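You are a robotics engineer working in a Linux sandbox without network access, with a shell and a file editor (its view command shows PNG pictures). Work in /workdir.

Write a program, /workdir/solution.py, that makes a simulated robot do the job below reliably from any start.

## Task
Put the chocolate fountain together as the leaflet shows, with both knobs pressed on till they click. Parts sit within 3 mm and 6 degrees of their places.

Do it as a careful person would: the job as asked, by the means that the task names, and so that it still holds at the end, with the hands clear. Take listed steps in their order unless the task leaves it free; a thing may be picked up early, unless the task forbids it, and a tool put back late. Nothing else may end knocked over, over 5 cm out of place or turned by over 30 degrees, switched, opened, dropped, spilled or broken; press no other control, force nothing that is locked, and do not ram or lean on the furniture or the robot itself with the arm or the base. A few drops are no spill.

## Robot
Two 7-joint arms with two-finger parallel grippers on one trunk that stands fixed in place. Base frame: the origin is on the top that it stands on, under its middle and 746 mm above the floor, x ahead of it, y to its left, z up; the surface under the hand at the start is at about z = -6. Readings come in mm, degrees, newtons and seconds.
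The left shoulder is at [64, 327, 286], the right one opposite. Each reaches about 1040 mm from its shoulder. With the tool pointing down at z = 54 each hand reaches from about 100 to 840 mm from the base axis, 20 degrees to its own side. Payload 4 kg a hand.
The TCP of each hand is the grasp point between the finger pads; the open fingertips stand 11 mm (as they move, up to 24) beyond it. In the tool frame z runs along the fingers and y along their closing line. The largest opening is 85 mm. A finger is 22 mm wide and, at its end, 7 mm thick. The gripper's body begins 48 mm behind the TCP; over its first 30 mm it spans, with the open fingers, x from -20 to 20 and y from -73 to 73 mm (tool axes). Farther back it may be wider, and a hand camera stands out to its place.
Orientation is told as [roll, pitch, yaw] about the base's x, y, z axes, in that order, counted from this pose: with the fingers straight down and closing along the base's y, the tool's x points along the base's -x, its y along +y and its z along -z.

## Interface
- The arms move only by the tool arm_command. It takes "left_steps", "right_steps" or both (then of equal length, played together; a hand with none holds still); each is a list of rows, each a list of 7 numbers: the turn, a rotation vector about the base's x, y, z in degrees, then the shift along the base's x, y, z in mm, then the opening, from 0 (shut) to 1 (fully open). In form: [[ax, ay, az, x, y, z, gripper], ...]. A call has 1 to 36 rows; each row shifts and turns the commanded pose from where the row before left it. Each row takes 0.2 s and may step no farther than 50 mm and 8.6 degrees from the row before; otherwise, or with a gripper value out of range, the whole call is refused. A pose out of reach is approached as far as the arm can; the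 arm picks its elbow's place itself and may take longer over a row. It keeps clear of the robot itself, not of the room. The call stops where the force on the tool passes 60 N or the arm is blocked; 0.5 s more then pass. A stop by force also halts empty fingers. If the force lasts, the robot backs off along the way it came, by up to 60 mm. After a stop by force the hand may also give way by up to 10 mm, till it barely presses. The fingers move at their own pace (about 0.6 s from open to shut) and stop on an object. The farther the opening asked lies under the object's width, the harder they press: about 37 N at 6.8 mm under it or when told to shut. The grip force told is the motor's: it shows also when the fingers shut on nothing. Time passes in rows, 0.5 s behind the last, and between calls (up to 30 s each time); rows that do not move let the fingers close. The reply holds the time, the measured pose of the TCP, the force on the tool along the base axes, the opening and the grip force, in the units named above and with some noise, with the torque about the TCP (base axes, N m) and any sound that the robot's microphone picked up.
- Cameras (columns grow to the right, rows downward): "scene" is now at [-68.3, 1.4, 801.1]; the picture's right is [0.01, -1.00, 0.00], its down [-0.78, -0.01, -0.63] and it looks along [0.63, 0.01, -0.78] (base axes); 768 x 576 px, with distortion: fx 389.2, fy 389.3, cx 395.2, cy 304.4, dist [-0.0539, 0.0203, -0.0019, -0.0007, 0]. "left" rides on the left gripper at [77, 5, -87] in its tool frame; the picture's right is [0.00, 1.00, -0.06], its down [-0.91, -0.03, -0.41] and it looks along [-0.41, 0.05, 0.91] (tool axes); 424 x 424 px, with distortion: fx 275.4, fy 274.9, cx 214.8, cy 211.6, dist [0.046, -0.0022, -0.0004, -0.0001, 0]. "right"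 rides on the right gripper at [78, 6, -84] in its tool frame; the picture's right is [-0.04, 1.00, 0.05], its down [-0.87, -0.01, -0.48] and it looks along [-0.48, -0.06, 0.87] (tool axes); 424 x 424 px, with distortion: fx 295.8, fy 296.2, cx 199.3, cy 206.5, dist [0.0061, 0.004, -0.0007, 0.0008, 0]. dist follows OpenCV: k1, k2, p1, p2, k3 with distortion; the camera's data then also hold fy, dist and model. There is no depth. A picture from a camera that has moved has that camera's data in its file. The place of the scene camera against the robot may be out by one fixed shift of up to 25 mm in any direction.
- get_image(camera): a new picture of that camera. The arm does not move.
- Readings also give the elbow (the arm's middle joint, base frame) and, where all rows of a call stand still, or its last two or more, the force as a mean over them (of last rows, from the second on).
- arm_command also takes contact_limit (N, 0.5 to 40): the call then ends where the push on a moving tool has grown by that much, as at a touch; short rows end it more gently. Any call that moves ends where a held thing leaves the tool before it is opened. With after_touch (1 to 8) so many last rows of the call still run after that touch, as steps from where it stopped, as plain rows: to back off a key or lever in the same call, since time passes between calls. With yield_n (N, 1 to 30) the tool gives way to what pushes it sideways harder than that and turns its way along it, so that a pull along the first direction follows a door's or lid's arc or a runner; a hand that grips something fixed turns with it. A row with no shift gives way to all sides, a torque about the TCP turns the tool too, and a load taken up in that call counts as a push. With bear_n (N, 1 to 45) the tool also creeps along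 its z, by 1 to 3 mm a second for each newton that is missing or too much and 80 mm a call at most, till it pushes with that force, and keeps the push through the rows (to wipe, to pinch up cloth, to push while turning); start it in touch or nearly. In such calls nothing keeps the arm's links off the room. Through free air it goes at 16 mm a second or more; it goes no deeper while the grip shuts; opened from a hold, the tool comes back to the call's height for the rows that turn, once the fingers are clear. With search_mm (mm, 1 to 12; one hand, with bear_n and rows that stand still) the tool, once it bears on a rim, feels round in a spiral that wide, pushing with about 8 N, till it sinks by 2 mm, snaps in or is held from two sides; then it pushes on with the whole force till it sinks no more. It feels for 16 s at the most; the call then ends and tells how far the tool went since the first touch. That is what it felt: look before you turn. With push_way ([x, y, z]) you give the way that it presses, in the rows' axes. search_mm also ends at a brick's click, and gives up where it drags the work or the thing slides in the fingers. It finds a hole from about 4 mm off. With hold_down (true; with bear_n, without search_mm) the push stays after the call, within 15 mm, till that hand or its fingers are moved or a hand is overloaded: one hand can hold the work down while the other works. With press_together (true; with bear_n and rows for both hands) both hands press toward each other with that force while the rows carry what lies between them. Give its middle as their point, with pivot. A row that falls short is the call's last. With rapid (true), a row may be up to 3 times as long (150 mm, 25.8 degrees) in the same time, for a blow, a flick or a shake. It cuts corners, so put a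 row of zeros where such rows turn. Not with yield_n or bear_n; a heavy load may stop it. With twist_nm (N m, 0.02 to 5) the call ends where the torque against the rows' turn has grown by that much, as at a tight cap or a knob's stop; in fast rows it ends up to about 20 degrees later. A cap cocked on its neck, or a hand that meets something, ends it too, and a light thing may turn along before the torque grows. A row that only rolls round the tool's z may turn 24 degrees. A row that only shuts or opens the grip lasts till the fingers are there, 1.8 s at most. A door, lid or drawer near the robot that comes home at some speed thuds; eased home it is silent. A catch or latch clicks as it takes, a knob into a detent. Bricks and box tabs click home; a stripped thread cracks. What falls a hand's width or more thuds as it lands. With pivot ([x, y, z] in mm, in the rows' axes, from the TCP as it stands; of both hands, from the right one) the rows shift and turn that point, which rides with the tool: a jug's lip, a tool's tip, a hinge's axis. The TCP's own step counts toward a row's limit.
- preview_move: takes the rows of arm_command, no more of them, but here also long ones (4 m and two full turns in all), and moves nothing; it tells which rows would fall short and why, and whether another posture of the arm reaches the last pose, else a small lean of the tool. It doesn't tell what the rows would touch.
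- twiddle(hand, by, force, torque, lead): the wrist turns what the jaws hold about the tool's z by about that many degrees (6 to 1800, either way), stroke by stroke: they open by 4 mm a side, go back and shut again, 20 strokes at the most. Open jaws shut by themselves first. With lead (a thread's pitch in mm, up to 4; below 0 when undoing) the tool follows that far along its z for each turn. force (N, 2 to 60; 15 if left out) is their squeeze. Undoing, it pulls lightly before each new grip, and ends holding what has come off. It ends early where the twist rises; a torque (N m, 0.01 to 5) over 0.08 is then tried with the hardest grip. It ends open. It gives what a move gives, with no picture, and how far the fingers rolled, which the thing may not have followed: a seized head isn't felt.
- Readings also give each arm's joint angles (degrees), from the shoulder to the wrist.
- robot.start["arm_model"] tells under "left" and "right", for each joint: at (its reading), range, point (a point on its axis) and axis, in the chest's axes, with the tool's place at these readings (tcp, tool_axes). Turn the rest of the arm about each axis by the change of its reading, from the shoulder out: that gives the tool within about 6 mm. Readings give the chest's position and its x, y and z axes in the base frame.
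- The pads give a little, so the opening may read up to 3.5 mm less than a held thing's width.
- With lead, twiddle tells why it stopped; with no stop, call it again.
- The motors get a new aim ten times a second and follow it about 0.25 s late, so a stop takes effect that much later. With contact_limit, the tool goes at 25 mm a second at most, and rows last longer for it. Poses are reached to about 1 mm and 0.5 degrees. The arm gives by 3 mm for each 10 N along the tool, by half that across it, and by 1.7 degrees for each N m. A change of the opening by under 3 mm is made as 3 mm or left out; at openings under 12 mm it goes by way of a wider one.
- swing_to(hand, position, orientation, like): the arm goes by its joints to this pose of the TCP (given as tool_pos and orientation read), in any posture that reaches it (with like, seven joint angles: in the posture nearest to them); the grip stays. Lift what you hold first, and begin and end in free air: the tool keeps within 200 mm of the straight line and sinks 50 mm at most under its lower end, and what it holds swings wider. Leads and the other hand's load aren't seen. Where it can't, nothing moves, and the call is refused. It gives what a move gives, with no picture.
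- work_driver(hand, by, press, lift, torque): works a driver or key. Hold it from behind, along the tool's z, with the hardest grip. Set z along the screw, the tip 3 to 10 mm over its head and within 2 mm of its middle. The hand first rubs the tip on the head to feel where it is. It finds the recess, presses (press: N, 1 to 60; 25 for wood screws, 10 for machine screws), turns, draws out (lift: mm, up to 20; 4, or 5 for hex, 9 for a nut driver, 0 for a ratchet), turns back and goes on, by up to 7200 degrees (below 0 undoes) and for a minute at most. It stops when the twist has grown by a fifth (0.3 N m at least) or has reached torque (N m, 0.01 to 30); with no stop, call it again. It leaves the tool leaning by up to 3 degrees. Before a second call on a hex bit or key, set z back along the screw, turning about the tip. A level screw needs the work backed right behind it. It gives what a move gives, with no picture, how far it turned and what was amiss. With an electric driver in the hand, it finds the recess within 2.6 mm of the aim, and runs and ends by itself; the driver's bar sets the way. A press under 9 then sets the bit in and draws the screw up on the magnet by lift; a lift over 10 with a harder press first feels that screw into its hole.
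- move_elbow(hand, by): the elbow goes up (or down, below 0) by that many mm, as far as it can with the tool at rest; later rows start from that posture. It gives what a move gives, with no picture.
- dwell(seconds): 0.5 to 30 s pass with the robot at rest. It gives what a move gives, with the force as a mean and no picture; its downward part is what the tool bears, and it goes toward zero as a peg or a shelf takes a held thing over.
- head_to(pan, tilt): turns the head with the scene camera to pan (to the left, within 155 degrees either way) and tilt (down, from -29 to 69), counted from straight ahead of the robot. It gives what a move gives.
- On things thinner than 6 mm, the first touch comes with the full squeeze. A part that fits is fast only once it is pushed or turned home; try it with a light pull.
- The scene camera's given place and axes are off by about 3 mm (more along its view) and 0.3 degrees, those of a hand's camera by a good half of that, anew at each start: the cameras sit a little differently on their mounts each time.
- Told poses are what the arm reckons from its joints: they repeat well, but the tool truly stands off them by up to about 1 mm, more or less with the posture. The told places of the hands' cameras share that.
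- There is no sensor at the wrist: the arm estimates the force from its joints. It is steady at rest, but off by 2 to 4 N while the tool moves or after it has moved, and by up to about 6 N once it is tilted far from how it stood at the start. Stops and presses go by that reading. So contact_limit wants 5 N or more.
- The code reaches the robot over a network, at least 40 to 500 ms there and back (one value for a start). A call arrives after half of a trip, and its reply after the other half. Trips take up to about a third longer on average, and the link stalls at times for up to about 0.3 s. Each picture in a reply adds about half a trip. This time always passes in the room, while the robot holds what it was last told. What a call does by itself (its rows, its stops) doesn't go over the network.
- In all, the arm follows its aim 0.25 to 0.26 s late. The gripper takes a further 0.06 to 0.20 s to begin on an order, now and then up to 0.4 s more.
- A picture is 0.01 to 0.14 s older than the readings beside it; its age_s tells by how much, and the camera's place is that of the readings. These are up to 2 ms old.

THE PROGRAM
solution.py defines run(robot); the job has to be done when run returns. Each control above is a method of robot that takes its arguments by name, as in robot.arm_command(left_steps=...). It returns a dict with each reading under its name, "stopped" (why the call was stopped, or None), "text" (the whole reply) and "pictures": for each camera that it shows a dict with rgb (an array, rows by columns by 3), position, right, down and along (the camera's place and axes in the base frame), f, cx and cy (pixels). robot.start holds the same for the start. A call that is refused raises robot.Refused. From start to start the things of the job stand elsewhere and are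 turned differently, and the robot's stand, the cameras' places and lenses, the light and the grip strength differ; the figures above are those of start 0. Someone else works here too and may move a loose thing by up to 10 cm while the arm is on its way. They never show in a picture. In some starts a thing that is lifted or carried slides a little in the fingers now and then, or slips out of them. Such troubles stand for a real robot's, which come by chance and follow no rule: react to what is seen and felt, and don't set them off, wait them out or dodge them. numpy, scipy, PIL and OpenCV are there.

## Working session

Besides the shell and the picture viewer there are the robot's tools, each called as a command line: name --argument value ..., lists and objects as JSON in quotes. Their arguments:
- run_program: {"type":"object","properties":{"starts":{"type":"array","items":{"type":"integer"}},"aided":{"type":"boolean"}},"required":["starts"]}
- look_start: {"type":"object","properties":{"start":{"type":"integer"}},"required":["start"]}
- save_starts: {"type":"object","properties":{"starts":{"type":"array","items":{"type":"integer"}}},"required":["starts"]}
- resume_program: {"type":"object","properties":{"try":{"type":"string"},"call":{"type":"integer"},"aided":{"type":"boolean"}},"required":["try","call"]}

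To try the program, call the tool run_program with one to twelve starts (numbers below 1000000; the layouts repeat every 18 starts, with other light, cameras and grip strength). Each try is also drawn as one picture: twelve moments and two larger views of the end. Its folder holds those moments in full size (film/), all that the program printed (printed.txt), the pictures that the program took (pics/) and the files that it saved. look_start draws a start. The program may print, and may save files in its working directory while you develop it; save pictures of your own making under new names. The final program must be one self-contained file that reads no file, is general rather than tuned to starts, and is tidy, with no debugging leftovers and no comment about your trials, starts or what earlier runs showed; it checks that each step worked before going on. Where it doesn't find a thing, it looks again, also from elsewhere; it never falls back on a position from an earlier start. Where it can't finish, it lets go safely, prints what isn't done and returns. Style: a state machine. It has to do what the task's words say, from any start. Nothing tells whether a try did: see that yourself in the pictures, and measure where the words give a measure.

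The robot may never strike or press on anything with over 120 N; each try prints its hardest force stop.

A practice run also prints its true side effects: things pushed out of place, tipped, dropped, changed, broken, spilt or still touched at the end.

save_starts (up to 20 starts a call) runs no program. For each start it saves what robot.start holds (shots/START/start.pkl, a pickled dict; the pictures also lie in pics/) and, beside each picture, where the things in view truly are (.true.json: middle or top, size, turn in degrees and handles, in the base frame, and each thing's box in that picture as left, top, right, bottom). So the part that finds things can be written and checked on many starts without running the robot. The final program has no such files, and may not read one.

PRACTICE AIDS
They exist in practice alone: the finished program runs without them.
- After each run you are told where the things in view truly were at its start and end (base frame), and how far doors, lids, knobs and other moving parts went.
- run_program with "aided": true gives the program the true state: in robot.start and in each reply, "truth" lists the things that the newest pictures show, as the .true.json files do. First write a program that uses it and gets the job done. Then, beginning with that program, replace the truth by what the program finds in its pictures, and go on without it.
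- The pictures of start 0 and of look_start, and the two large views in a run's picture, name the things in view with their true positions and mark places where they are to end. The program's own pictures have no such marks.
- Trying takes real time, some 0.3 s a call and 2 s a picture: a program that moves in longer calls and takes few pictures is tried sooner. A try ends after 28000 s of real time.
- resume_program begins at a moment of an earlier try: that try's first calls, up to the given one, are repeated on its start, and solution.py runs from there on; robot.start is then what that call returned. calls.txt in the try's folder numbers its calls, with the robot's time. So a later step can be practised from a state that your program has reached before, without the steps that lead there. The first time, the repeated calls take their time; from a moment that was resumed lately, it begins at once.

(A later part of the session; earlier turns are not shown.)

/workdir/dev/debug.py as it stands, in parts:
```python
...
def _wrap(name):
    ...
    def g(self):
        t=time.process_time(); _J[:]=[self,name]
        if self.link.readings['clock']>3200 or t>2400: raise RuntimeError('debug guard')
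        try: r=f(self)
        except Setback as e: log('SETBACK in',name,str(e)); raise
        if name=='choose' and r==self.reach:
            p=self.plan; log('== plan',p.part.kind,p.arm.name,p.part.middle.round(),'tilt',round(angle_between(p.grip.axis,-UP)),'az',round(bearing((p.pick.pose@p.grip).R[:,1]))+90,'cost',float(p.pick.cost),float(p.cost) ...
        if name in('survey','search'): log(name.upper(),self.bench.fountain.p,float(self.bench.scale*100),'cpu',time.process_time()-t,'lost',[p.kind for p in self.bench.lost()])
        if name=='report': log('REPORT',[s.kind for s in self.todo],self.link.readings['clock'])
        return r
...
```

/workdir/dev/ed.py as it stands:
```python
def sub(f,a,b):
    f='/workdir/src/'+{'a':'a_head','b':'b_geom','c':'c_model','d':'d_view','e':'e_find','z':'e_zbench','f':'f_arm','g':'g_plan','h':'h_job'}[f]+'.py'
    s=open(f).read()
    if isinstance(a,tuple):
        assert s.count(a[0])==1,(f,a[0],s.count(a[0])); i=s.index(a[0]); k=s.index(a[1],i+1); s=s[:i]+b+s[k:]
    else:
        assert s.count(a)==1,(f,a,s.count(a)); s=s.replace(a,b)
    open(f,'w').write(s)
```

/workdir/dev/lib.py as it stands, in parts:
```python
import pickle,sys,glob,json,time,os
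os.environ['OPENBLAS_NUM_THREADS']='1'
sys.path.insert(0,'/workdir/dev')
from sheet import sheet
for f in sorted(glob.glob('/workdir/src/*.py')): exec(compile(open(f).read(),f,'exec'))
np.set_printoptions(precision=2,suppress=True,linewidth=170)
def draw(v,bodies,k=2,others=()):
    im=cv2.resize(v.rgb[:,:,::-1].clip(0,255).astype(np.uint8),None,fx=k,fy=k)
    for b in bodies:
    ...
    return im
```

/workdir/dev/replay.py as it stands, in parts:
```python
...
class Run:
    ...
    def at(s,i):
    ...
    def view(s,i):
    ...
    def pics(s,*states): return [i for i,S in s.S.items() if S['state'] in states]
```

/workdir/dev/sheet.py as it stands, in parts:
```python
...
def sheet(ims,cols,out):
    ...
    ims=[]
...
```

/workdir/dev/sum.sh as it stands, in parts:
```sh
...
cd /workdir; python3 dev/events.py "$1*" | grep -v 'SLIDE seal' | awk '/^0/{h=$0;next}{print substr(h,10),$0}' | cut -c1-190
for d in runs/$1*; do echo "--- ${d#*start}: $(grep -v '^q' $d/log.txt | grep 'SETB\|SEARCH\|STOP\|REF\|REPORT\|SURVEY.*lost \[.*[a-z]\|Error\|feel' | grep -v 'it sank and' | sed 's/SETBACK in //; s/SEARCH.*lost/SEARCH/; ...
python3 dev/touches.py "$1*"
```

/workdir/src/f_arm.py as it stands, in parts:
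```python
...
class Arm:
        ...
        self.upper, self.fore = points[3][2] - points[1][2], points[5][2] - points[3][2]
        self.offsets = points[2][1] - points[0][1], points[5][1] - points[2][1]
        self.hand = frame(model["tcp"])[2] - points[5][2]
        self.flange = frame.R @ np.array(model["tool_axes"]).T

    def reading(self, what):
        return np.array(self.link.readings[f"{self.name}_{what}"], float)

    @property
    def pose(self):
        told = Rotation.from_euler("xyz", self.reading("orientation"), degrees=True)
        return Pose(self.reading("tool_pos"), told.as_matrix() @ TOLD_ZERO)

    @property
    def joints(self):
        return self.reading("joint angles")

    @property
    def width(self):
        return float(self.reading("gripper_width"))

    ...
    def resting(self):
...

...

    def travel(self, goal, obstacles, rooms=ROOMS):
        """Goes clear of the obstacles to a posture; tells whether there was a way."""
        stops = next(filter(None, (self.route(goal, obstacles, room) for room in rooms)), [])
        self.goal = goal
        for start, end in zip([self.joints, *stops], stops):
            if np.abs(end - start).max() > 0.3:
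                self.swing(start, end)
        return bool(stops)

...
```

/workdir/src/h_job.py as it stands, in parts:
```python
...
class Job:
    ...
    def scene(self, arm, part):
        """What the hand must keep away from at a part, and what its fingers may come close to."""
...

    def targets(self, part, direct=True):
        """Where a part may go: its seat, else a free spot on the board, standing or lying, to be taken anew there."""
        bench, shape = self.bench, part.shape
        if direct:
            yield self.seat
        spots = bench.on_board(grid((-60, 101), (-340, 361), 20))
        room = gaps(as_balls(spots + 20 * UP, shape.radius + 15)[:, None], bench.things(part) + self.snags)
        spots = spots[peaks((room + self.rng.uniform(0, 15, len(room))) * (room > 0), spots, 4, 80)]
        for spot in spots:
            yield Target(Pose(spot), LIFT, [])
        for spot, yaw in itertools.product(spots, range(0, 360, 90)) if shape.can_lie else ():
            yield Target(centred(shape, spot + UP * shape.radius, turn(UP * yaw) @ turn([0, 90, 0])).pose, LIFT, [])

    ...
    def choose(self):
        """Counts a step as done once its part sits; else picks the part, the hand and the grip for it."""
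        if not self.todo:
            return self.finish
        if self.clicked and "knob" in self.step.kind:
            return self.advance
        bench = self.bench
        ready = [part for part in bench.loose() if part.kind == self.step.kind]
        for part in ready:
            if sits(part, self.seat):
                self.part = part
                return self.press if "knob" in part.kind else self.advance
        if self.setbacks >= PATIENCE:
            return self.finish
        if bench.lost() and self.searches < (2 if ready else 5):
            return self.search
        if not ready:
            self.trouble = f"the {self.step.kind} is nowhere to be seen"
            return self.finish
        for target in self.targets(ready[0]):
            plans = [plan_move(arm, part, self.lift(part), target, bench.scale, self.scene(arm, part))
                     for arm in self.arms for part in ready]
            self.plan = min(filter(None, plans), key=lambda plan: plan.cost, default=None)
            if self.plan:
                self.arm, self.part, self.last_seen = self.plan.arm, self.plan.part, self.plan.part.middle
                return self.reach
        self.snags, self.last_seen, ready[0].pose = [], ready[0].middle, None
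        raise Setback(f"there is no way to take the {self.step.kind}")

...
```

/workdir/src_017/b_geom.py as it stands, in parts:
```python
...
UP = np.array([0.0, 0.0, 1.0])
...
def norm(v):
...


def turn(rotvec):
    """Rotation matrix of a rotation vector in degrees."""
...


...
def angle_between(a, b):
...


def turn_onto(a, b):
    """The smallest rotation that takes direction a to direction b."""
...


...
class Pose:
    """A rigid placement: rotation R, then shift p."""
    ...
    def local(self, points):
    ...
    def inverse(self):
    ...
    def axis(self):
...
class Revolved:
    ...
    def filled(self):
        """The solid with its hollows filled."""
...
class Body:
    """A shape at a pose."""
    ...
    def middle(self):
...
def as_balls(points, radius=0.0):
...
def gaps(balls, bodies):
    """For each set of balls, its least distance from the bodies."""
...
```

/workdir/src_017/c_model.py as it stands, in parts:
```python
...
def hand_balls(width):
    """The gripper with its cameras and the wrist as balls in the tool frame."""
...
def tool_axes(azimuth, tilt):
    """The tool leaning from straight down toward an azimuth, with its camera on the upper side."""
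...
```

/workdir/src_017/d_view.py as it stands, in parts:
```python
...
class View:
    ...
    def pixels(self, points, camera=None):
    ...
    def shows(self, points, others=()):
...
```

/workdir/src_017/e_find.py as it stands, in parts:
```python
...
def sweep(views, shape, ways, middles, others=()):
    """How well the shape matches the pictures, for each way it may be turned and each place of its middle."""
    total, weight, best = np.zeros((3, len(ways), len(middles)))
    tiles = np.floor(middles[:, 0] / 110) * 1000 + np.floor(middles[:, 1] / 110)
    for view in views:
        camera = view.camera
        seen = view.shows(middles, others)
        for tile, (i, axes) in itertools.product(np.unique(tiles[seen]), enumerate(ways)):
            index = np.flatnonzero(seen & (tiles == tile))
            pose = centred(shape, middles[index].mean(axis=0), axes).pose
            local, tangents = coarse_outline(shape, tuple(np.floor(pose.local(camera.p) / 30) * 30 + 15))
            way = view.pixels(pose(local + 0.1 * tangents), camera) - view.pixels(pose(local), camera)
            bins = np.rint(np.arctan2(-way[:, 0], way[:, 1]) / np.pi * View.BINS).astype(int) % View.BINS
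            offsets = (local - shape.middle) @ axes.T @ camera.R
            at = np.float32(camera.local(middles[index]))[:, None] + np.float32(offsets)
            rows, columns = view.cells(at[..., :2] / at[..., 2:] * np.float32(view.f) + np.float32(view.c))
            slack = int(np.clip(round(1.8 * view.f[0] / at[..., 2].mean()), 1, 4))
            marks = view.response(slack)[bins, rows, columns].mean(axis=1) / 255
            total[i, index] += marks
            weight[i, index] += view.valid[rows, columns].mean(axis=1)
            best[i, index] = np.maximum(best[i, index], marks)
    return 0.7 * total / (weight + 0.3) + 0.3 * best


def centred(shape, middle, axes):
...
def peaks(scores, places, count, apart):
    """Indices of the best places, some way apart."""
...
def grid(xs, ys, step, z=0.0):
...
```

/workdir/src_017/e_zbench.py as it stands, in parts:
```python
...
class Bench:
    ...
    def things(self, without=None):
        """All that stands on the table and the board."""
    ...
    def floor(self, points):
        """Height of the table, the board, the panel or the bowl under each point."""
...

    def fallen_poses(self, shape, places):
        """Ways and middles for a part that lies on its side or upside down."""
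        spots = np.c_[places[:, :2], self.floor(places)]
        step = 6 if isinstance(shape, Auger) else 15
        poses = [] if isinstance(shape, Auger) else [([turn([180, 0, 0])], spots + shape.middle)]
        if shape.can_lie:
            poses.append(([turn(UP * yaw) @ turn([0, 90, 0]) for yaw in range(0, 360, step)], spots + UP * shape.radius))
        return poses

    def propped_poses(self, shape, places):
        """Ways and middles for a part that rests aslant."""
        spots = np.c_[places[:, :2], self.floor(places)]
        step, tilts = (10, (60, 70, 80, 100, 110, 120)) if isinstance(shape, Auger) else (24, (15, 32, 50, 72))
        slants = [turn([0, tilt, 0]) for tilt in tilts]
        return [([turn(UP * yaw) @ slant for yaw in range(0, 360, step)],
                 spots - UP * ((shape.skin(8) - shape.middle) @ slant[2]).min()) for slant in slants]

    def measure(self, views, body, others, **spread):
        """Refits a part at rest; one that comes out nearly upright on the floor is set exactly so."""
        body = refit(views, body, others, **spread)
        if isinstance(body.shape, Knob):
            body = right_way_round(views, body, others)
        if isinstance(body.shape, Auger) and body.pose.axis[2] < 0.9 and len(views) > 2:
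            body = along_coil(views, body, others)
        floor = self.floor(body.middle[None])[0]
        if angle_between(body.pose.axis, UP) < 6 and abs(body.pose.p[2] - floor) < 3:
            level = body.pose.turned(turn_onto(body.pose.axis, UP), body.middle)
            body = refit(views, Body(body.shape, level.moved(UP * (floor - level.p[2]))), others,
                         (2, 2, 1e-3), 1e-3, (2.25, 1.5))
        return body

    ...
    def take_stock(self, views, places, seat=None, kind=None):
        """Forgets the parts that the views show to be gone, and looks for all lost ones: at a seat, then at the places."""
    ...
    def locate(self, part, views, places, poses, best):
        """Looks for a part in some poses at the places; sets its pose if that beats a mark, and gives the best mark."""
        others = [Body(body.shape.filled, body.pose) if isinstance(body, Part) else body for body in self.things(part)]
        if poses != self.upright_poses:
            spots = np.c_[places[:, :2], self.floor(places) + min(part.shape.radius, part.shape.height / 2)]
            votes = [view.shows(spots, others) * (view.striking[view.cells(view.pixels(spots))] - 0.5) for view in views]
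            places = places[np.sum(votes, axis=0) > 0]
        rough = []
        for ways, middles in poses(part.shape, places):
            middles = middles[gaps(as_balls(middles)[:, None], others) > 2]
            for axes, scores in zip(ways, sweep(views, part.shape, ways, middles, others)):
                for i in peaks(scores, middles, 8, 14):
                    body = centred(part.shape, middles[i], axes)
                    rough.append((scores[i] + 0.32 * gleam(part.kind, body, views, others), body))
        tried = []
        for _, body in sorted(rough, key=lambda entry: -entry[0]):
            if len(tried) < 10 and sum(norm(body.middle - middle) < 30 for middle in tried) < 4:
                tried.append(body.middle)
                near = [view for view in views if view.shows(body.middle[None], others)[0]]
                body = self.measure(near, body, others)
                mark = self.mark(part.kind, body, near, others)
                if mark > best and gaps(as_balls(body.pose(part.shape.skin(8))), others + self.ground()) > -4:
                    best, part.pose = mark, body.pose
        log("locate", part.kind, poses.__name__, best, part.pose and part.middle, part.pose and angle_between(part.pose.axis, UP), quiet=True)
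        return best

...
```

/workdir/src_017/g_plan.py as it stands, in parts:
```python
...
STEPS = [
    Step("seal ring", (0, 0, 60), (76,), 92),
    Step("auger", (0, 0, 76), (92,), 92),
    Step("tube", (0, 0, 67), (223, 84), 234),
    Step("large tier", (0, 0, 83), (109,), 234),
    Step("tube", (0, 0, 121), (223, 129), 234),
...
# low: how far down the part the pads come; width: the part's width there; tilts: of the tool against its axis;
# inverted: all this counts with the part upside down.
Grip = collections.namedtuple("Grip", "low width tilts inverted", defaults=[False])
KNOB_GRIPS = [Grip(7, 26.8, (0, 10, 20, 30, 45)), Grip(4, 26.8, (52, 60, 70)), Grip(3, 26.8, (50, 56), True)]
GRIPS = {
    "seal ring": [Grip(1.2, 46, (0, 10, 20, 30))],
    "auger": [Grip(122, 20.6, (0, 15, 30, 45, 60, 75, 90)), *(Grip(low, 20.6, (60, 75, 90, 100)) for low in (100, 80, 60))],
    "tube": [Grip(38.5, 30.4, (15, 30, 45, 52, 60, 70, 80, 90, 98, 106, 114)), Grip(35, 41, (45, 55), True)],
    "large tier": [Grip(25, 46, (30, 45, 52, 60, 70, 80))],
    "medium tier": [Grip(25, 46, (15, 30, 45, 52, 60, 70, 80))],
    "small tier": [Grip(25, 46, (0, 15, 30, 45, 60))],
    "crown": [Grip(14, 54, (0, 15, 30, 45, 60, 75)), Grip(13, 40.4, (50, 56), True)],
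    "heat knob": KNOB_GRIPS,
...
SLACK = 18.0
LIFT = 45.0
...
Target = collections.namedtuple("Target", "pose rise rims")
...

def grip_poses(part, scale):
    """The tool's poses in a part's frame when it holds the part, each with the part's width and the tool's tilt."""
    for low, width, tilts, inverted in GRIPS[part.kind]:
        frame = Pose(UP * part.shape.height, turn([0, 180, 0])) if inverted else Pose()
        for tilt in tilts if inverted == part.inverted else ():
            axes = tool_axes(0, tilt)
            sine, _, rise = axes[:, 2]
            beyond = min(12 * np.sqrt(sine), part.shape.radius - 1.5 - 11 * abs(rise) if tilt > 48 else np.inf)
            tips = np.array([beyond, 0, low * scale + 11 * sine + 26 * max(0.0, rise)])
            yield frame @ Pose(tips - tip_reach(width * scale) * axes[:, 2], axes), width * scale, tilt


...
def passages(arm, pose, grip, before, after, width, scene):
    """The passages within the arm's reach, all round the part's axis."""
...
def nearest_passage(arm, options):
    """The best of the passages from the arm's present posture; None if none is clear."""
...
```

run_program --starts '[79,80,81,82,83,84]' --aided true

```text
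start 79: the program ran to its end; ended at 1416 s after 663 calls; force stops 0; side effects: none; picture: runs/017_start79/film.png
truly, at the start (base frame, mm): seal ring middle [693.0, 352.0, 14.0]; auger middle [487.0, 217.0, 88.0], turned 29.0 degrees; tower tube middle [689.0, 59.0, 41.0], turned 1.0 degrees; large fountain tier middle [455.0, -215.0, 29.0], turned -93.0 degrees; tower tube middle [592.0, 213.0, 41.0], turned -35.0 degrees; medium fountain tier middle [658.0, -324.0, 29.0], turned 1.0 degrees; tower tube middle [536.0, 375.0, 41.0], turned 130.0 degrees; small fountain tier middle [664.0, -149.0, 29.0], turned -169.0 degrees; fountain crown middle [563.0, -355.0, 23.0], turned 5.0 degrees; heat knob middle [592.0, 354.0, 19.0], turned -12.0 degrees; motor knob middle [433.0, 377.0, 19.0], turned -111.0 degrees; chocolate fountain base middle [529.0, 35.0, 55.0], turned 85.0 degrees; fountain work board middle [547.0, 6.0, 11.0], turned 85.0 degrees; chocolate fountain leaflet middle [259.0, 88.0, 134.0], turned 87.0 degrees
truly, at the end (base frame, mm): large fountain tier middle [526.0, -2.0, 110.0], turned -93.0 degrees; tower tube middle [526.0, -3.0, 212.0], turned 47.0 degrees; medium fountain tier middle [526.0, -3.0, 163.0], turned 50.0 degrees; small fountain tier middle [526.0, -2.0, 216.0], turned -146.0 degrees; fountain crown middle [526.0, -2.0, 248.0], turned 45.0 degrees; heat knob middle [508.0, 137.0, 59.0], turned -42.0 degrees; motor knob middle [567.0, 132.0, 59.0], turned -141.0 degrees
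The fountain is put together, and both knobs have clicked.

start 80: the program ran to its end; ended at 1368 s after 643 calls; force stops 0; side effects: none; picture: runs/017_start80/film.png
truly, at the start (base frame, mm): seal ring middle [605.0, 397.0, 16.0]; auger middle [422.0, 257.0, 89.0], turned 70.0 degrees; tower tube middle [515.0, 277.0, 42.0], turned -77.0 degrees; large fountain tier middle [520.0, -178.0, 31.0], turned 105.0 degrees; tower tube middle [546.0, 333.0, 42.0], turned 83.0 degrees; medium fountain tier middle [710.0, -277.0, 31.0], turned 134.0 degrees; tower tube middle [408.0, 322.0, 42.0], turned -30.0 degrees; small fountain tier middle [682.0, -125.0, 31.0], turned 18.0 degrees; fountain crown middle [430.0, -330.0, 26.0], turned -177.0 degrees; motor knob middle [412.0, 393.0, 21.0], turned 101.0 degrees; chocolate fountain leaflet middle [254.0, -29.0, 130.0], turned 87.0 degrees; chocolate fountain base middle [531.0, 59.0, 57.0], turned 93.0 degrees; fountain work board middle [552.0, 34.0, 13.0], turned 93.0 degrees
truly, at the end (base frame, mm): large fountain tier middle [535.0, 24.0, 111.0], turned 117.0 degrees; medium fountain tier middle [534.0, 24.0, 163.0], turned 164.0 degrees; tower tube middle [534.0, 23.0, 211.0], turned 65.0 degrees; small fountain tier middle [535.0, 23.0, 215.0], turned 38.0 degrees; fountain crown middle [535.0, 23.0, 246.0], turned -46.0 degrees; heat knob middle [497.0, 156.0, 60.0], turned 95.0 degrees; motor knob middle [555.0, 160.0, 60.0], turned 70.0 degrees
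The fountain is put together, and both knobs have clicked.

start 81: the program ran to its end; ended at 1579 s after 583 calls; force stops 0; side effects: fountain tube0 on the floor; picture: runs/017_start81/film.png
truly, at the start (base frame, mm): seal ring middle [634.0, 400.0, 15.0]; auger middle [470.0, 228.0, 89.0], turned 89.0 degrees; tower tube middle [674.0, 280.0, 42.0], turned -82.0 degrees; large fountain tier middle [427.0, -233.0, 30.0], turned 31.0 degrees; tower tube middle [717.0, 391.0, 42.0], turned 92.0 degrees; medium fountain tier middle [597.0, -372.0, 30.0], turned 128.0 degrees; tower tube middle [690.0, 72.0, 42.0], turned 65.0 degrees; small fountain tier middle [660.0, -232.0, 30.0], turned -32.0 degrees; fountain crown middle [557.0, -161.0, 25.0], turned -39.0 degrees; heat knob middle [573.0, 338.0, 20.0], turned 24.0 degrees; motor knob middle [598.0, 296.0, 20.0], turned -48.0 degrees; chocolate fountain leaflet middle [239.0, -35.0, 124.0], turned 87.0 degrees; chocolate fountain base middle [528.0, 41.0, 57.0], turned 83.0 degrees; fountain work board middle [544.0, 12.0, 13.0], turned 83.0 degrees
truly, at the end (base frame, mm): auger middle [523.0, 5.0, 164.0], turned 76.0 degrees; large fountain tier middle [524.0, 5.0, 112.0], turned 31.0 degrees; tower tube middle [524.0, 5.0, 161.0], turned 44.0 degrees; medium fountain tier middle [524.0, 5.0, 165.0], turned 148.0 degrees; small fountain tier middle [660.0, -232.0, 30.0], turned -32.0 degrees; fountain crown middle [557.0, -161.0, 25.0], turned -39.0 degrees; heat knob middle [573.0, 338.0, 20.0], turned 24.0 degrees; motor knob middle [598.0, 296.0, 20.0], turned -48.0 degrees
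Not done: tube, small tier, crown, heat knob, motor knob (the tube is nowhere to be seen).

start 82: the program ran to its end; ended at 1092 s after 431 calls; force stops 0; side effects: fountain large was dropped, not set down; picture: runs/017_start82/film.png
truly, at the start (base frame, mm): seal ring middle [553.0, 242.0, 13.0]; auger middle [445.0, 132.0, 85.0], turned 150.0 degrees; tower tube middle [448.0, 226.0, 39.0], turned 55.0 degrees; large fountain tier middle [472.0, -315.0, 28.0], turned 112.0 degrees; tower tube middle [612.0, 144.0, 39.0], turned -70.0 degrees; medium fountain tier middle [610.0, -486.0, 28.0], turned 54.0 degrees; tower tube middle [669.0, 187.0, 39.0], turned -63.0 degrees; small fountain tier middle [666.0, -306.0, 28.0], turned 152.0 degrees; fountain crown middle [410.0, -473.0, 22.0], turned 28.0 degrees; heat knob middle [697.0, 262.0, 18.0], turned -98.0 degrees; motor knob middle [645.0, 270.0, 18.0], turned -98.0 degrees; chocolate fountain leaflet middle [271.0, -183.0, 126.0], turned 85.0 degrees; chocolate fountain base middle [533.0, -82.0, 53.0], turned 87.0 degrees; fountain work board middle [551.0, -109.0, 10.0], turned 87.0 degrees
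truly, at the end (base frame, mm): seal ring middle [533.0, -118.0, 70.0]; auger middle [531.0, -117.0, 158.0], turned 123.0 degrees; tower tube middle [448.0, 226.0, 39.0], turned 55.0 degrees; large fountain tier middle [393.0, -273.0, 28.0], turned 31.0 degrees; tower tube middle [612.0, 144.0, 39.0], turned -70.0 degrees; medium fountain tier middle [610.0, -486.0, 28.0], turned 54.0 degrees; tower tube middle [530.0, -117.0, 103.0], turned -89.0 degrees; small fountain tier middle [666.0, -306.0, 28.0], turned 152.0 degrees; fountain crown middle [410.0, -473.0, 22.0], turned 28.0 degrees; heat knob middle [697.0, 262.0, 18.0], turned -98.0 degrees; motor knob middle [645.0, 270.0, 18.0], turned -98.0 degrees; chocolate fountain leaflet middle [268.0, -182.0, 126.0], turned 85.0 degrees
Not done: large tier, tube, medium tier, tube, small tier, crown, heat knob, motor knob (the large tier is nowhere to be seen).

start 83: the program ran to its end; ended at 1031 s after 398 calls; force stops 0; side effects: fountain large was dropped, not set down; picture: runs/017_start83/film.png
truly, at the start (base frame, mm): seal ring middle [451.0, 208.0, 11.0]; auger middle [488.0, 126.0, 86.0], turned 6.0 degrees; tower tube middle [723.0, -2.0, 41.0], turned 161.0 degrees; large fountain tier middle [532.0, -303.0, 30.0], turned 174.0 degrees; tower tube middle [622.0, 180.0, 41.0], turned 94.0 degrees; medium fountain tier middle [608.0, -418.0, 30.0], turned 54.0 degrees; tower tube middle [733.0, 271.0, 41.0], turned -31.0 degrees; small fountain tier middle [752.0, -255.0, 25.0], turned 15.0 degrees; fountain crown middle [479.0, -419.0, 24.0], turned -88.0 degrees; heat knob middle [506.0, 305.0, 20.0], turned -88.0 degrees; motor knob middle [715.0, -181.0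, 20.0], turned 148.0 degrees; chocolate fountain leaflet middle [305.0, -140.0, 135.0], turned 90.0 degrees; chocolate fountain base middle [575.0, -48.0, 55.0], turned 89.0 degrees; fountain work board middle [594.0, -74.0, 12.0], turned 89.0 degrees
truly, at the end (base frame, mm): seal ring middle [573.0, -82.0, 72.0]; auger middle [575.0, -84.0, 159.0], turned -18.0 degrees; tower tube middle [723.0, -2.0, 41.0], turned 161.0 degrees; large fountain tier middle [461.0, -137.0, 40.0], turned 70.0 degrees; tower tube middle [622.0, 180.0, 41.0], turned 94.0 degrees; medium fountain tier middle [608.0, -418.0, 30.0], turned 54.0 degrees; tower tube middle [575.0, -84.0, 104.0], turned -61.0 degrees; small fountain tier middle [752.0, -255.0, 25.0], turned 14.0 degrees; fountain crown middle [479.0, -419.0, 24.0], turned -88.0 degrees; heat knob middle [506.0, 305.0, 20.0], turned -88.0 degrees; motor knob middle [715.0, -181.0, 20.0], turned 148.0 degrees; chocolate fountain leaflet middle [304.0, -140.0, 135.0], turned 90.0 degrees
Not done: large tier, tube, medium tier, tube, small tier, crown, heat knob, motor knob (the large tier is nowhere to be seen).

start 84: the program ran to its end; ended at 1410 s after 600 calls; force stops 0; side effects: fountain crown was dropped, not set down; picture: runs/017_start84/film.png
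truly, at the start (base frame, mm): seal ring middle [519.0, 320.0, 12.0]; auger middle [542.0, 190.0, 83.0], turned 50.0 degrees; tower tube middle [836.0, 317.0, 14.0], turned -89.0 degrees; large fountain tier middle [536.0, -228.0, 27.0], turned -6.0 degrees; tower tube middle [661.0, 291.0, 38.0], turned 37.0 degrees; medium fountain tier middle [575.0, -440.0, 27.0], turned 177.0 degrees; tower tube middle [596.0, 202.0, 38.0], turned -105.0 degrees; small fountain tier middle [708.0, -250.0, 27.0], turned -119.0 degrees; fountain crown middle [448.0, -388.0, 21.0], turned 16.0 degrees; heat knob middle [748.0, 267.0, 17.0], turned 94.0 degrees; motor knob middle [744.0, 88.0, 17.0], turned 86.0 degrees; chocolate fountain leaflet middle [313.0, 58.0, 127.0], turned 99.0 degrees; chocolate fountain base middle [592.0, -26.0, 52.0], turned 85.0 degrees; fountain work board middle [609.0, -54.0, 10.0], turned 85.0 degrees
truly, at the end (base frame, mm): tower tube middle [589.0, -62.0, 203.0], turned -115.0 degrees; large fountain tier middle [589.0, -61.0, 105.0], turned -5.0 degrees; medium fountain tier middle [589.0, -61.0, 156.0], turned -123.0 degrees; small fountain tier middle [589.0, -61.0, 207.0], turned -116.0 degrees; fountain crown middle [611.0, -136.0, 99.0], turned -9.0 degrees; heat knob middle [748.0, 267.0, 17.0], turned 94.0 degrees; motor knob middle [744.0, 88.0, 17.0], turned 86.0 degrees
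Not done: crown, heat knob, motor knob (the crown is nowhere to be seen).
```

```bash
cd /workdir; for d in runs/017*; do echo "--- ${d#*start}: $(grep -v '^q' $d/log.txt | grep 'SETB\|SEARCH\|STOP\|REF\|REPORT\|SURVEY.*lost \[.*[a-z]\|Error\|feel\|DROP' | grep -v 'it sank and\|TEST plan' | sed 's/SETBACK in //; s/SEARCH.*cpu/SEARCH/; s/REFUSED swing_to.*/REF/; s/; the commanded.*//' | cut -c1-100 | tr '\n' ';')"; done; python3 dev/rec.py 017_start82 truth 170 large | tail -2; python3 dev/rec.py 017_start83 truth 150 large | tail -2;  python3 dev/rec.py 017_start84 truth 350 crown | tail -2
```

```text
--- 79: [57] DROPTEST seal ring [566.1  40.2 176.5] [ 40.27  41.75 106.82];[68] align the seal ring does not show between the pads;[87] SEARCH 9.68 lost ['seal ring'];[129] SEARCH 15.06 lost [];[213] DROPTEST tube [564.3 130.  272.7] [ 38.47 131.55 196.18];[216] carry the part has left the left hand;[236] SEARCH 5.28 lost [];[395] DROPTEST tube [541.8  33.7 332.3] [ 15.97  35.25 150.19];[398] carry the part has left the right hand;[418] SEARCH 21.74 lost [];[418] choose there is no way to take the tube;[464] SEARCH 34.69 lost [];[663] REPORT [] 1415.50;
--- 80: [140] DROPTEST tube [563.6  90.2 321.4] [ 29.64  67.47 244.52];[143] carry the part has left the left hand;[164] SEARCH 5.31 lost [];[217]    STOP arm_command stopped in row 10 (right hand): the held thing left the tool;[217] grasp the part has left the right hand;[229] SEARCH 3.00 lost [];[242]    STOP swing_to stopped (left hand): the held thing left the tool;[242] carry the part has left the left hand;[256] SEARCH 2.79 lost [];[375] DROPTEST tube [543.1  79.7 314.6] [  9.14  56.97 133.75];[378] carry the part has left the left hand;[394] SEARCH 20.62 lost ['tube'];[449] SEARCH 44.46 lost [];[584] feel 0.20;[624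] feel 0.48;[643] REPORT [] 1368.30;
--- 81: [103] DROPTEST auger [521.9   5.3 261.5] [ -1.01   0.65 174.78];[105]    STOP arm_command stopped in row 2 (left hand): the held thing left the tool;[108] lower the part has left the left hand;[134] SEARCH 5.98 lost [];[212]    STOP swing_to stopped (left hand): the held thing left the tool;[212] carry the part has left the left hand;[228] SEARCH 7.14 lost [];[230] grasp the tube is not where it was;[287] SEARCH 13.25 lost [];[370] DROPTEST tube [628.1  93.9 233.6] [105.19  89.25  49.43];[373] carry the part has left the left hand;[389] SEARCH 18.13 lost ['tube'];[428] SEARCH 83.15 lost ['tube'];[484] SEARCH 82.79 lost [];[484] choose there is no way to take the tube;[527] SEARCH 87.51 lost [];[527] choose there is no way to take the tube;[580] SEARCH 75.84 lost [];[580] choose there is no way to take the tube;[583] REPORT ['tube', 'small tier', 'crown', 'heat knob', 'motor knob'] 1578.70;
--- 82: [174] DROPTEST large tier [ 480.4 -177.5  360.6] [-51.73 -59.49 271.08];[177] carry the part has left the right hand;[194] SEARCH 6.74 lost [];[194] choose there is no way to take the large tier;[257] SEARCH 21.43 lost [];[257] choose there is no way to take the large tier;[313] SEARCH 18.00 lost [];[313] choose there is no way to take the large tier;[367] SEARCH 65.95 lost [];[370] grasp the large tier is not where it was;[428] SEARCH 21.03 lost [];[428] choose there is no way to take the large tier;[431] REPORT ['large tier', 'tube', 'medium tier', 'tube', 'small tier', 'crown', 'heat knob', 'moto;
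--- 83: [163] DROPTEST large tier [ 525.  -115.6  386.2] [-49.37 -32.   295.97];[166] carry the part has left the right hand;[187] SEARCH 13.66 lost ['large tier'];[240] SEARCH 73.32 lost ['large tier'];[302] SEARCH 76.17 lost ['large tier'];[347] SEARCH 71.98 lost ['large tier'];[398] SEARCH 74.95 lost ['large tier'];[398] REPORT ['large tier', 'tube', 'medium tier', 'tube', 'small tier', 'crown', 'heat knob', 'moto;
--- 84: [123] DROPTEST tube [590.9 -51.  301.5] [  2.69  10.02 229.16];[127] align the tube does not show between the pads;[128] recover the part has left the left hand;[151] SEARCH 3.85 lost [];[306] DROPTEST small tier [587.9 -60.7 292. ] [ -0.31   0.32 102.77];[310] align the small tier does not show between the pads;[311] recover the part has left the right hand;[333] SEARCH 3.92 lost [];[373] DROPTEST crown [600.7 -96.2 307.3] [ 12.49 -35.18  82.25];[376] carry the part has left the right hand;[393] SEARCH 17.47 lost ['crown'];[436] SEARCH 72.93 lost ['crown'];[490] SEARCH 67.59 lost ['crown'];[542] SEARCH 72.05 lost ['crown'];[600] SEARCH 67.66 lost ['crown'];[600] REPORT ['crown', 'heat knob', 'motor knob'] 1409.30;
174 large fountain tier [477.0, -169.0, 333.0] 2 [311.0, 354.0] 
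175 large fountain tier [393.0, -273.0, 28.0] 179 [8.0, 47.0] 
163 large fountain tier [524.0, -108.0, 359.0] 0 [340.0, 377.0] 
164 large fountain tier [461.0, -137.0, 40.0] 132 [-38.0, 117.0] 
373 fountain crown [601.0, -96.0, 286.0] 0 [273.0, 299.0] 
374 fountain crown [611.0, -136.0, 99.0] 141 [67.0, 131.0] 
```

```bash
cd /workdir; cat > /tmp/e.py <<'E'
exec(open('/workdir/dev/ed.py').read())
sub('z',('''        step, tilts = (10, (60''','''        return [([turn(UP * yaw) @ slant'''),'''        step, tilts = (10, (60, 70, 80)) if isinstance(shape, Auger) else (24, (15, 32, 50, 72))
        slants = [turn([0, tilt, 0]) for low in tilts for tilt in (low, 180 - low)]
''')
sub('h','is nowhere to be seen"','is nowhere to be seen, or cannot be taken"')
E
python3 /tmp/e.py; python3 dev/searches.py '017*' | grep -v wide; cat > /tmp/t1.py <<'E'
exec(open('/workdir/dev/replay.py').read())
ims=[]
for name,a,b,c in (('017_start82',177,194,(393,-273,28)),('017_start83',166,187,(461,-137,40)),('017_start84',376,393,(611,-136,99))):
    r=Run(name); j=r.at(b); c=np.array(c,float)
    vs=[r.view(i) for i in r.pics('search') if a<i<b]
    vs=sorted(vs,key=lambda v:norm(v.pixels(c)-212)+300*(not v.shows(c[None],j.bench.things())[0]))[:2]
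    ims+=[draw(v,[],1) for v in vs]
sheet(ims[0::2]+ims[1::2],3,'/workdir/pics/a.png')
E
python3 /tmp/t1.py
```

```text
017/79 87 seal ring n=4 [0.62] err 2.5 tilt 0 true ([544.0, 34.0, 72.0], None) cpu 1
017/79 236 tube n=6 [0.54] err 0.6 tilt 0 true ([563.0, 123.0, 80.0], 0) cpu 3
017/79 418 tube n=6 [0.38, 0.52] err 2.2 tilt 85 true ([666.0, 237.0, 30.0], 90) cpu 5
017/80 164 tube n=6 [0.48, 0.51] err 0.9 tilt 0 true ([545.0, 62.0, 100.0], 0) cpu 5
017/80 229 large tier n=4 [0.71] err 0.4 tilt 0 true ([523.0, -182.0, 31.0], 0) cpu 2
017/80 256 large tier n=4 [0.67] err 1.1 tilt 0 true ([520.0, -185.0, 31.0], 0) cpu 2
017/80 394 tube n=6 [0.38, 0.67] err 1.7 tilt 89 true ([575.0, 290.0, 32.0], 90) cpu 6
017/81 134 auger n=6 [] err 0.4 tilt 0 true ([523.0, 5.0, 164.0], 0) cpu 4
017/81 228 tube n=4 [0.38, 0.6] err 1.0 tilt 89 true ([707.0, 276.0, 32.0], 90) cpu 5
017/81 389 tube n=6 [0.38, 0.38, 0.38] LOST true ([87.0, -1831.0, -722.0], 90) cpu 1
017/82 194 large tier n=6 [0.48, 0.48, 0.48] LOST true ([393.0, -273.0, 28.0], 179) cpu 16
017/83 187 large tier n=6 [0.48, 0.48, 0.49] err 2.1 tilt 131 true ([461.0, -137.0, 40.0], 132) cpu 19
017/84 151 tube n=6 [] err 1.8 tilt 1 true ([589.0, -62.0, 101.0], 0) cpu 1
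017/84 333 small tier n=6 [] err 1.8 tilt 10 true ([590.0, -62.0, 225.0], 16) cpu 1
017/84 393 crown n=6 [0.42, 0.42, 0.42] LOST true ([611.0, -136.0, 99.0], 141) cpu 15
```

View /workdir/pics/a.png

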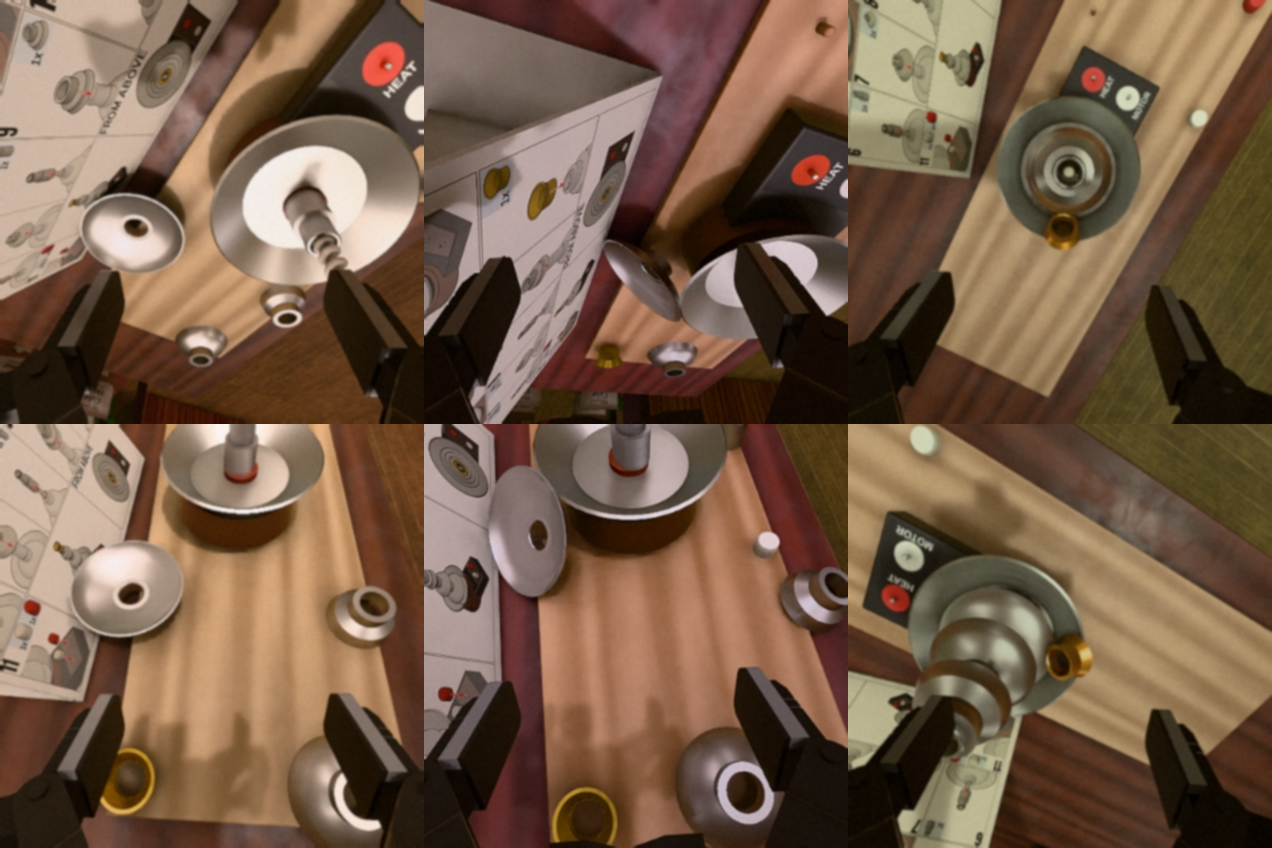

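```bash
cd /workdir; cat > /tmp/e.py <<'E'
exec(open('/workdir/dev/ed.py').read())
sub('e',('''    """How well the shape matches the pictures, for each way''','''            local, tangents = coarse_outline'''),'''    """How well the shape matches the pictures, for each way it may be turned and each place of its middle.

    The places are the same for all ways, or differ in height only.
    """
    middles = np.broadcast_to(middles, (len(ways), *middles.shape[-2:]))
    total, weight, best = np.zeros((3, *middles.shape[:2]))
    tiles = np.floor(middles[0, :, :2] / 110) @ [1000, 1]
    for view in views:
        camera = view.camera
        seen = view.shows(middles.mean(axis=0), others)
        for tile, (i, axes) in itertools.product(np.unique(tiles[seen]), enumerate(ways)):
            index = np.flatnonzero(seen & (tiles == tile))
            pose = centred(shape, middles[i, index].mean(axis=0), axes).pose
''')
sub('e','camera.local(middles[index])','camera.local(middles[i, index])')
sub('z',('''    def fallen_poses(''','''    def measure('''),'''    def resting(self, shape, places, tilts, step):
        """Ways and middles for a part that rests on the floor at some tilts, all round in steps."""
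        ways = [turn(UP * yaw) @ turn([0, tilt, 0]) for tilt in tilts for yaw in range(0, 360, step)]
        skin = shape.filled.skin(14) - shape.middle
        middles = np.repeat(places[None], len(ways), axis=0)
        for axes, row in zip(ways, middles):
            points = (row[:, None] + skin @ axes.T).reshape(-1, 3)
            row[:, 2] += (self.floor(points) - points[:, 2]).reshape(len(row), len(skin)).max(axis=1)
        return ways, middles

    def fallen_poses(self, shape, places):
        """Ways and middles for a part that lies on its side or upside down."""
        if isinstance(shape, Auger):
            return [self.resting(shape, places, [90], 6)]
        return [self.resting(shape, places, [tilt], step) for tilt, step in [(180, 360), (90, 15)][:1 + shape.can_lie]]

    def propped_poses(self, shape, places):
        """Ways and middles for a part that rests aslant."""
        step, tilts = (10, (60, 70, 80)) if isinstance(shape, Auger) else (24, (15, 32, 50, 72))
        return [self.resting(shape, places, [tilt, 180 - tilt], step) for tilt in tilts]

''')
sub('z',('''            middles = middles[gaps(as_balls(middles)''','''                    rough.append((scores[i] + 0.32'''),'''            middles = np.broadcast_to(middles, (len(ways), *middles.shape[-2:]))
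            middles = middles[:, gaps(as_balls(middles.mean(axis=0))[:, None], others) > 2]
            for axes, row, scores in zip(ways, middles, sweep(views, part.shape, ways, middles, others)):
                for i in peaks(scores, row, 8, 14):
                    body = centred(part.shape, row[i], axes)
''')
E
python3 /tmp/e.py; python3 dev/searches.py '01[567]*' | grep -v 'wide\| n=. \[[0-9.]*\] err [01]'
```

```text
015/66 142 auger n=6 [0.27, 0.29, 0.38] err 0.8 tilt 78 true ([540.0, -70.0, 90.0], 78) cpu 45
015/68 89 seal ring n=4 [0.48] err 2.3 tilt 27 true ([779.0, 9.0, 7.0], None) cpu 2
016/75 520 heat knob n=6 [0.4, 0.56] err 1.1 tilt 88 true ([563.0, 261.0, 21.0], 87) cpu 2
016/75 678 motor knob n=6 [0.42, 0.5, 0.53] err 1.7 tilt 91 true ([596.0, 315.0, 21.0], 90) cpu 5
016/75 912 motor knob n=6 [0.47, 0.5, 0.53] err 0.8 tilt 177 true ([528.0, 123.0, 55.0], 180) cpu 4
016/77 230 tube n=6 [0.38, 0.38, 0.52] err 0.3 tilt 53 true ([594.0, 216.0, 36.0], 53) cpu 33
016/78 163 tube n=6 [0.38, 0.38, 0.38] LOST true ([1455.0, 207.0, -724.0], 90) cpu 5
017/79 87 seal ring n=4 [0.62] err 2.5 tilt 0 true ([544.0, 34.0, 72.0], None) cpu 1
017/79 418 tube n=6 [0.38, 0.52] err 2.2 tilt 85 true ([666.0, 237.0, 30.0], 90) cpu 7
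017/80 164 tube n=6 [0.48, 0.51] err 0.9 tilt 0 true ([545.0, 62.0, 100.0], 0) cpu 5
017/80 394 tube n=6 [0.38, 0.67] err 1.7 tilt 89 true ([575.0, 290.0, 32.0], 90) cpu 7
017/81 228 tube n=4 [0.38, 0.6] err 1.0 tilt 89 true ([707.0, 276.0, 32.0], 90) cpu 6
017/81 389 tube n=6 [0.38, 0.38, 0.38] LOST true ([87.0, -1831.0, -722.0], 90) cpu 1
017/82 194 large tier n=6 [0.48, 0.62] err 3.4 tilt 178 true ([393.0, -273.0, 28.0], 179) cpu 4
017/83 187 large tier n=6 [0.48, 0.48, 0.59] err 0.1 tilt 132 true ([461.0, -137.0, 40.0], 132) cpu 31
017/84 393 crown n=6 [0.42, 0.42, 0.44] err 1.2 tilt 140 true ([611.0, -136.0, 99.0], 141) cpu 21
```

```bash
cd /workdir; cat > /tmp/e.py <<'E'
exec(open('/workdir/dev/ed.py').read())
sub('z','''
    @property
    def inverted(self):
        return self.pose.axis[2] < -0.7
''','')
sub('g','''# inverted: all this counts with the part upside down.
''','''# inverted: all this counts with the part upside down, and for a tier on the wall of its rim.
''')
sub('g','''GRIPS = {
''','''RIM_GRIP = Grip(3, 4, (0, 25, 40, 52, 62), True)
GRIPS = {
''')
sub('g','''(30, 45, 52, 60, 70, 80))],''','''(30, 45, 52, 60, 70, 80)), RIM_GRIP],''')
sub('g','''(15, 30, 45, 52, 60, 70, 80))],''','''(15, 30, 45, 52, 60, 70, 80)), RIM_GRIP],''')
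sub('g','''[Grip(25, 46, (0, 15, 30, 45, 60))],''','''[Grip(25, 46, (0, 15, 30, 45, 60)), RIM_GRIP],''')
sub('g',('def grip_poses(','''            axes = tool_axes(0, tilt)'''),'''def inverted_frames(part):
    """The frames in which an overturned part is gripped."""
    if part.pose.axis[2] > -0.2:
        return []
    if "tier" not in part.kind:
        return [Pose(UP * part.shape.height, turn([0, 180, 0]))]
    rim, knee = (np.r_[0, part.shape.a[corners].mean(axis=0)] for corners in ([0, 1], [2, -1]))
    return [Pose(knee, turn_onto(UP, rim - knee) @ turn(UP * side)) for side in (0, 180)]


def grip_poses(part, scale):
    """The tool's poses in a part's frame when it holds the part, each with the part's width and the tool's tilt."""
    for low, width, tilts, inverted in GRIPS[part.kind]:
        for frame, tilt in itertools.product(inverted_frames(part) if inverted else [Pose()], tilts):
''')
sub('h',('''        """Where a part may go:''','''        bench, shape = self.bench, part.shape'''),'''        """Where a part may go: its seat, else a free spot on the board, to be taken anew there.

        A part that cannot be stood up there is laid on its side, or so far over that it tips upright.
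        """
''')
sub('h',('''        for spot, yaw in itertools.product(spots, range(0, 360, 90))''','''    def travel('''),'''        for axes, middles in zip(*bench.resting(shape, spots, [90 if shape.can_lie else 48], 45)):
            for middle in middles:
                yield Target(centred(shape, middle, axes).pose, LIFT, [])

''')
E
python3 /tmp/e.py; cat > /tmp/t1.py <<'E'
exec(open('/workdir/dev/replay.py').read())
from multiprocessing import Pool
def one(c):
    name,i,kind,pos,rv=c
    r=Run(name); j=r.at(i); b=j.bench; j.searches=9
    if pos is None:
        vs=[r.view(n) for n in r.pics('search') if i-22<n<=i]; j=r.at(i); b.take_stock(vs,np.array(rv)+grid((-30,31),(-30,31),3),j.seat,j.step.kind)
    else:
        for q in b.parts:
            if q.kind==kind and not q.seated: p=q
        j.todo=[s for s in STEPS if s.kind==kind]
        p.pose=centred(p.shape,b.at(pos)+p.shape.middle,turn(rv)).pose
        b.parts=[q for q in b.parts if q is p or (q.pose and norm(q.middle-p.middle)>130)]
    t=time.process_time()
    try: s=j.choose().__name__
    except Setback as e: return f'{c} {e} {time.process_time()-t:.0f}'
    p=j.plan; tool=p.pick.path[2]; a=j.arm; a.load=Body(j.part.shape,p.grip.inverse())
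    for T in j.targets(j.part):
        pl=nearest_passage(a,passages(a,T.pose,p.grip,lambda _:T.rise*UP,backward,j.width,j.scene(a,j.part)))
        if pl: break
    return f'{c} {s} {a.name} w {j.width:.0f} tool tilt {angle_between(tool.axis,-UP):.0f} cost {p.cost:.1f} cpu {time.process_time()-t:.0f} '+(f'target tilt {angle_between(T.pose.axis,UP):.0f} tool {angle_between(pl.path[2].axis,-UP):.0f}' if pl else 'NO PLACE')
C=[('017_start82',194,0,None,(393,-273,0)),('017_start83',187,0,None,(461,-137,0)),('017_start84',393,0,None,(611,-136,0)),('017_start79',418,0,None,(666,237,0))]+[('017_start83',187,k,pos,(180,0,0)) for k in ('large tier','medium tier','small tier') for pos in ((0,-200,0),(110,-150,0))]
with Pool(2) as p:
    for o in p.map(one,C,1): print(o)
E
time python3 /tmp/t1.py
```

```text
('017_start82', 194, 0, None, (393, -273, 0)) reach right w 4 tool tilt 60 cost 10.9 cpu 17 target tilt 48 tool 78
('017_start83', 187, 0, None, (461, -137, 0)) reach right w 4 tool tilt 24 cost 12.7 cpu 20 target tilt 48 tool 81
('017_start84', 393, 0, None, (611, -136, 0)) there is no way to take the crown 40
('017_start79', 418, 0, None, (666, 237, 0)) reach left w 30 tool tilt 18 cost 5.4 cpu 1 target tilt 0 tool 70
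('017_start83', 187, 'large tier', (0, -200, 0), (180, 0, 0)) reach right w 4 tool tilt 48 cost 9.2 cpu 22 target tilt 48 tool 86
('017_start83', 187, 'large tier', (110, -150, 0), (180, 0, 0)) reach right w 4 tool tilt 65 cost 12.5 cpu 13 target tilt 48 tool 87
('017_start83', 187, 'medium tier', (0, -200, 0), (180, 0, 0)) reach right w 4 tool tilt 68 cost 10.8 cpu 14 target tilt 48 tool 75
('017_start83', 187, 'medium tier', (110, -150, 0), (180, 0, 0)) reach right w 4 tool tilt 68 cost 10.0 cpu 14 target tilt 48 tool 80
('017_start83', 187, 'small tier', (0, -200, 0), (180, 0, 0)) there is no way to take the small tier 84
('017_start83', 187, 'small tier', (110, -150, 0), (180, 0, 0)) there is no way to take the small tier 81
real	2m43.098s
user	5m20.816s
sys	0m0.304s
```

```bash
cd /workdir; cat > /tmp/e.py <<'E'
exec(open('/workdir/dev/ed.py').read())
sub('h',('''        for spot in spots:
            yield Target(Pose(spot)''','''    def travel('''),'''        for tilt, step in ((0, 360), (90 if shape.can_lie else 55, 45), (180, 360)):
            for axes, middles in zip(*bench.resting(shape, spots, [tilt], step)):
                yield from (Target(centred(shape, middle, axes).pose, LIFT, []) for middle in middles)

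''')
sub('h','''        A part that cannot be stood up there is laid on its side, or so far over that it tips upright.
''','''        If it cannot be stood up there, it is laid on its side or aslant so that it tips upright, else upside down.
''')
sub('g','Grip(3, 26.8, (50, 56), True)','Grip(3, 26.8, (0, 25, 50, 56), True)')
sub('g','Grip(35, 41, (45, 55), True)','Grip(35, 41, (15, 45, 55), True)')
sub('g','Grip(13, 40.4, (50, 56), True)','Grip(13, 40.4, (0, 25, 50, 56), True)')
sub('g','(0, 25, 40, 52, 62), True','(0, 25, 40, 52, 62, 68), True')
E
python3 /tmp/e.py; time python3 /tmp/t1.py
```

```text
('017_start82', 194, 0, None, (393, -273, 0)) reach right w 4 tool tilt 60 cost 11.2 cpu 12 target tilt 55 tool 86
('017_start83', 187, 0, None, (461, -137, 0)) reach right w 4 tool tilt 24 cost 9.9 cpu 24 target tilt 55 tool 77
('017_start84', 393, 0, None, (611, -136, 0)) there is no way to take the crown 78
('017_start79', 418, 0, None, (666, 237, 0)) reach left w 30 tool tilt 18 cost 5.4 cpu 1 target tilt 0 tool 70
('017_start83', 187, 'large tier', (0, -200, 0), (180, 0, 0)) reach right w 4 tool tilt 59 cost 10.6 cpu 22 target tilt 55 tool 86
('017_start83', 187, 'large tier', (110, -150, 0), (180, 0, 0)) reach right w 4 tool tilt 48 cost 9.2 cpu 15 target tilt 55 tool 90
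('017_start83', 187, 'medium tier', (0, -200, 0), (180, 0, 0)) reach right w 4 tool tilt 61 cost 9.6 cpu 16 target tilt 55 tool 77
('017_start83', 187, 'medium tier', (110, -150, 0), (180, 0, 0)) reach right w 4 tool tilt 61 cost 9.3 cpu 15 target tilt 55 tool 89
('017_start83', 187, 'small tier', (0, -200, 0), (180, 0, 0)) reach right w 4 tool tilt 70 cost 14.4 cpu 18 target tilt 55 tool 74
('017_start83', 187, 'small tier', (110, -150, 0), (180, 0, 0)) reach right w 4 tool tilt 70 cost 10.7 cpu 13 target tilt 55 tool 74
real	1m57.142s
user	3m51.998s
sys	0m0.368s
```

```bash
cd /workdir; cat > /tmp/t2.py <<'E'
exec(open('/workdir/dev/replay.py').read())
r=Run('017_start84'); i=393; j=r.at(i); b=j.bench
vs=[r.view(n) for n in r.pics('search') if i-22<n<=i]; j=r.at(i); b.take_stock(vs,np.array((611,-136,0))+grid((-30,31),(-30,31),3),j.seat,j.step.kind)
p=[q for q in b.parts if q.kind=='crown'][0]; print(p.middle,p.pose.axis)
for a in j.arms:
    sc=j.scene(a,p)
    for g,w,t in grip_poses(p,b.scale):
        P_=passages(a,p.pose,g,backward,lambda _:45*UP,w,sc)
        def room(q):
            l=hand_balls(round(w+SLACK)); B=np.c_[q.path[2](l[:,:3]),l[:,3]]; return round(gaps(B[B[:,3]>=12],sc[1])),round(gaps(B[B[:,3]<12],sc[1]))
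        print(a.name,round(w),t,len(P_),min([q.cost for q in P_],default=None),max(map(room,P_),default=None))
E
python3 /tmp/t2.py | grep -v ' 0 None'
```

```text
[ 610.09 -135.72   98.12] [ 0.18 -0.62 -0.77]
left 51 75 11 inf (-30, -20)
left 38 0 72 inf (-42, 0)
left 38 25 72 inf (-19, -5)
left 38 50 42 inf (-13, -13)
left 38 56 41 inf (-6, -11)
right 51 30 14 inf (-73, -5)
right 51 45 19 inf (-27, -5)
right 51 60 19 inf (-10, -5)
right 51 75 24 inf (24, -5)
right 38 0 72 inf (-42, 0)
right 38 25 44 inf (-20, -6)
right 38 50 40 inf (-13, -13)
right 38 56 38 inf (-6, -11)
```

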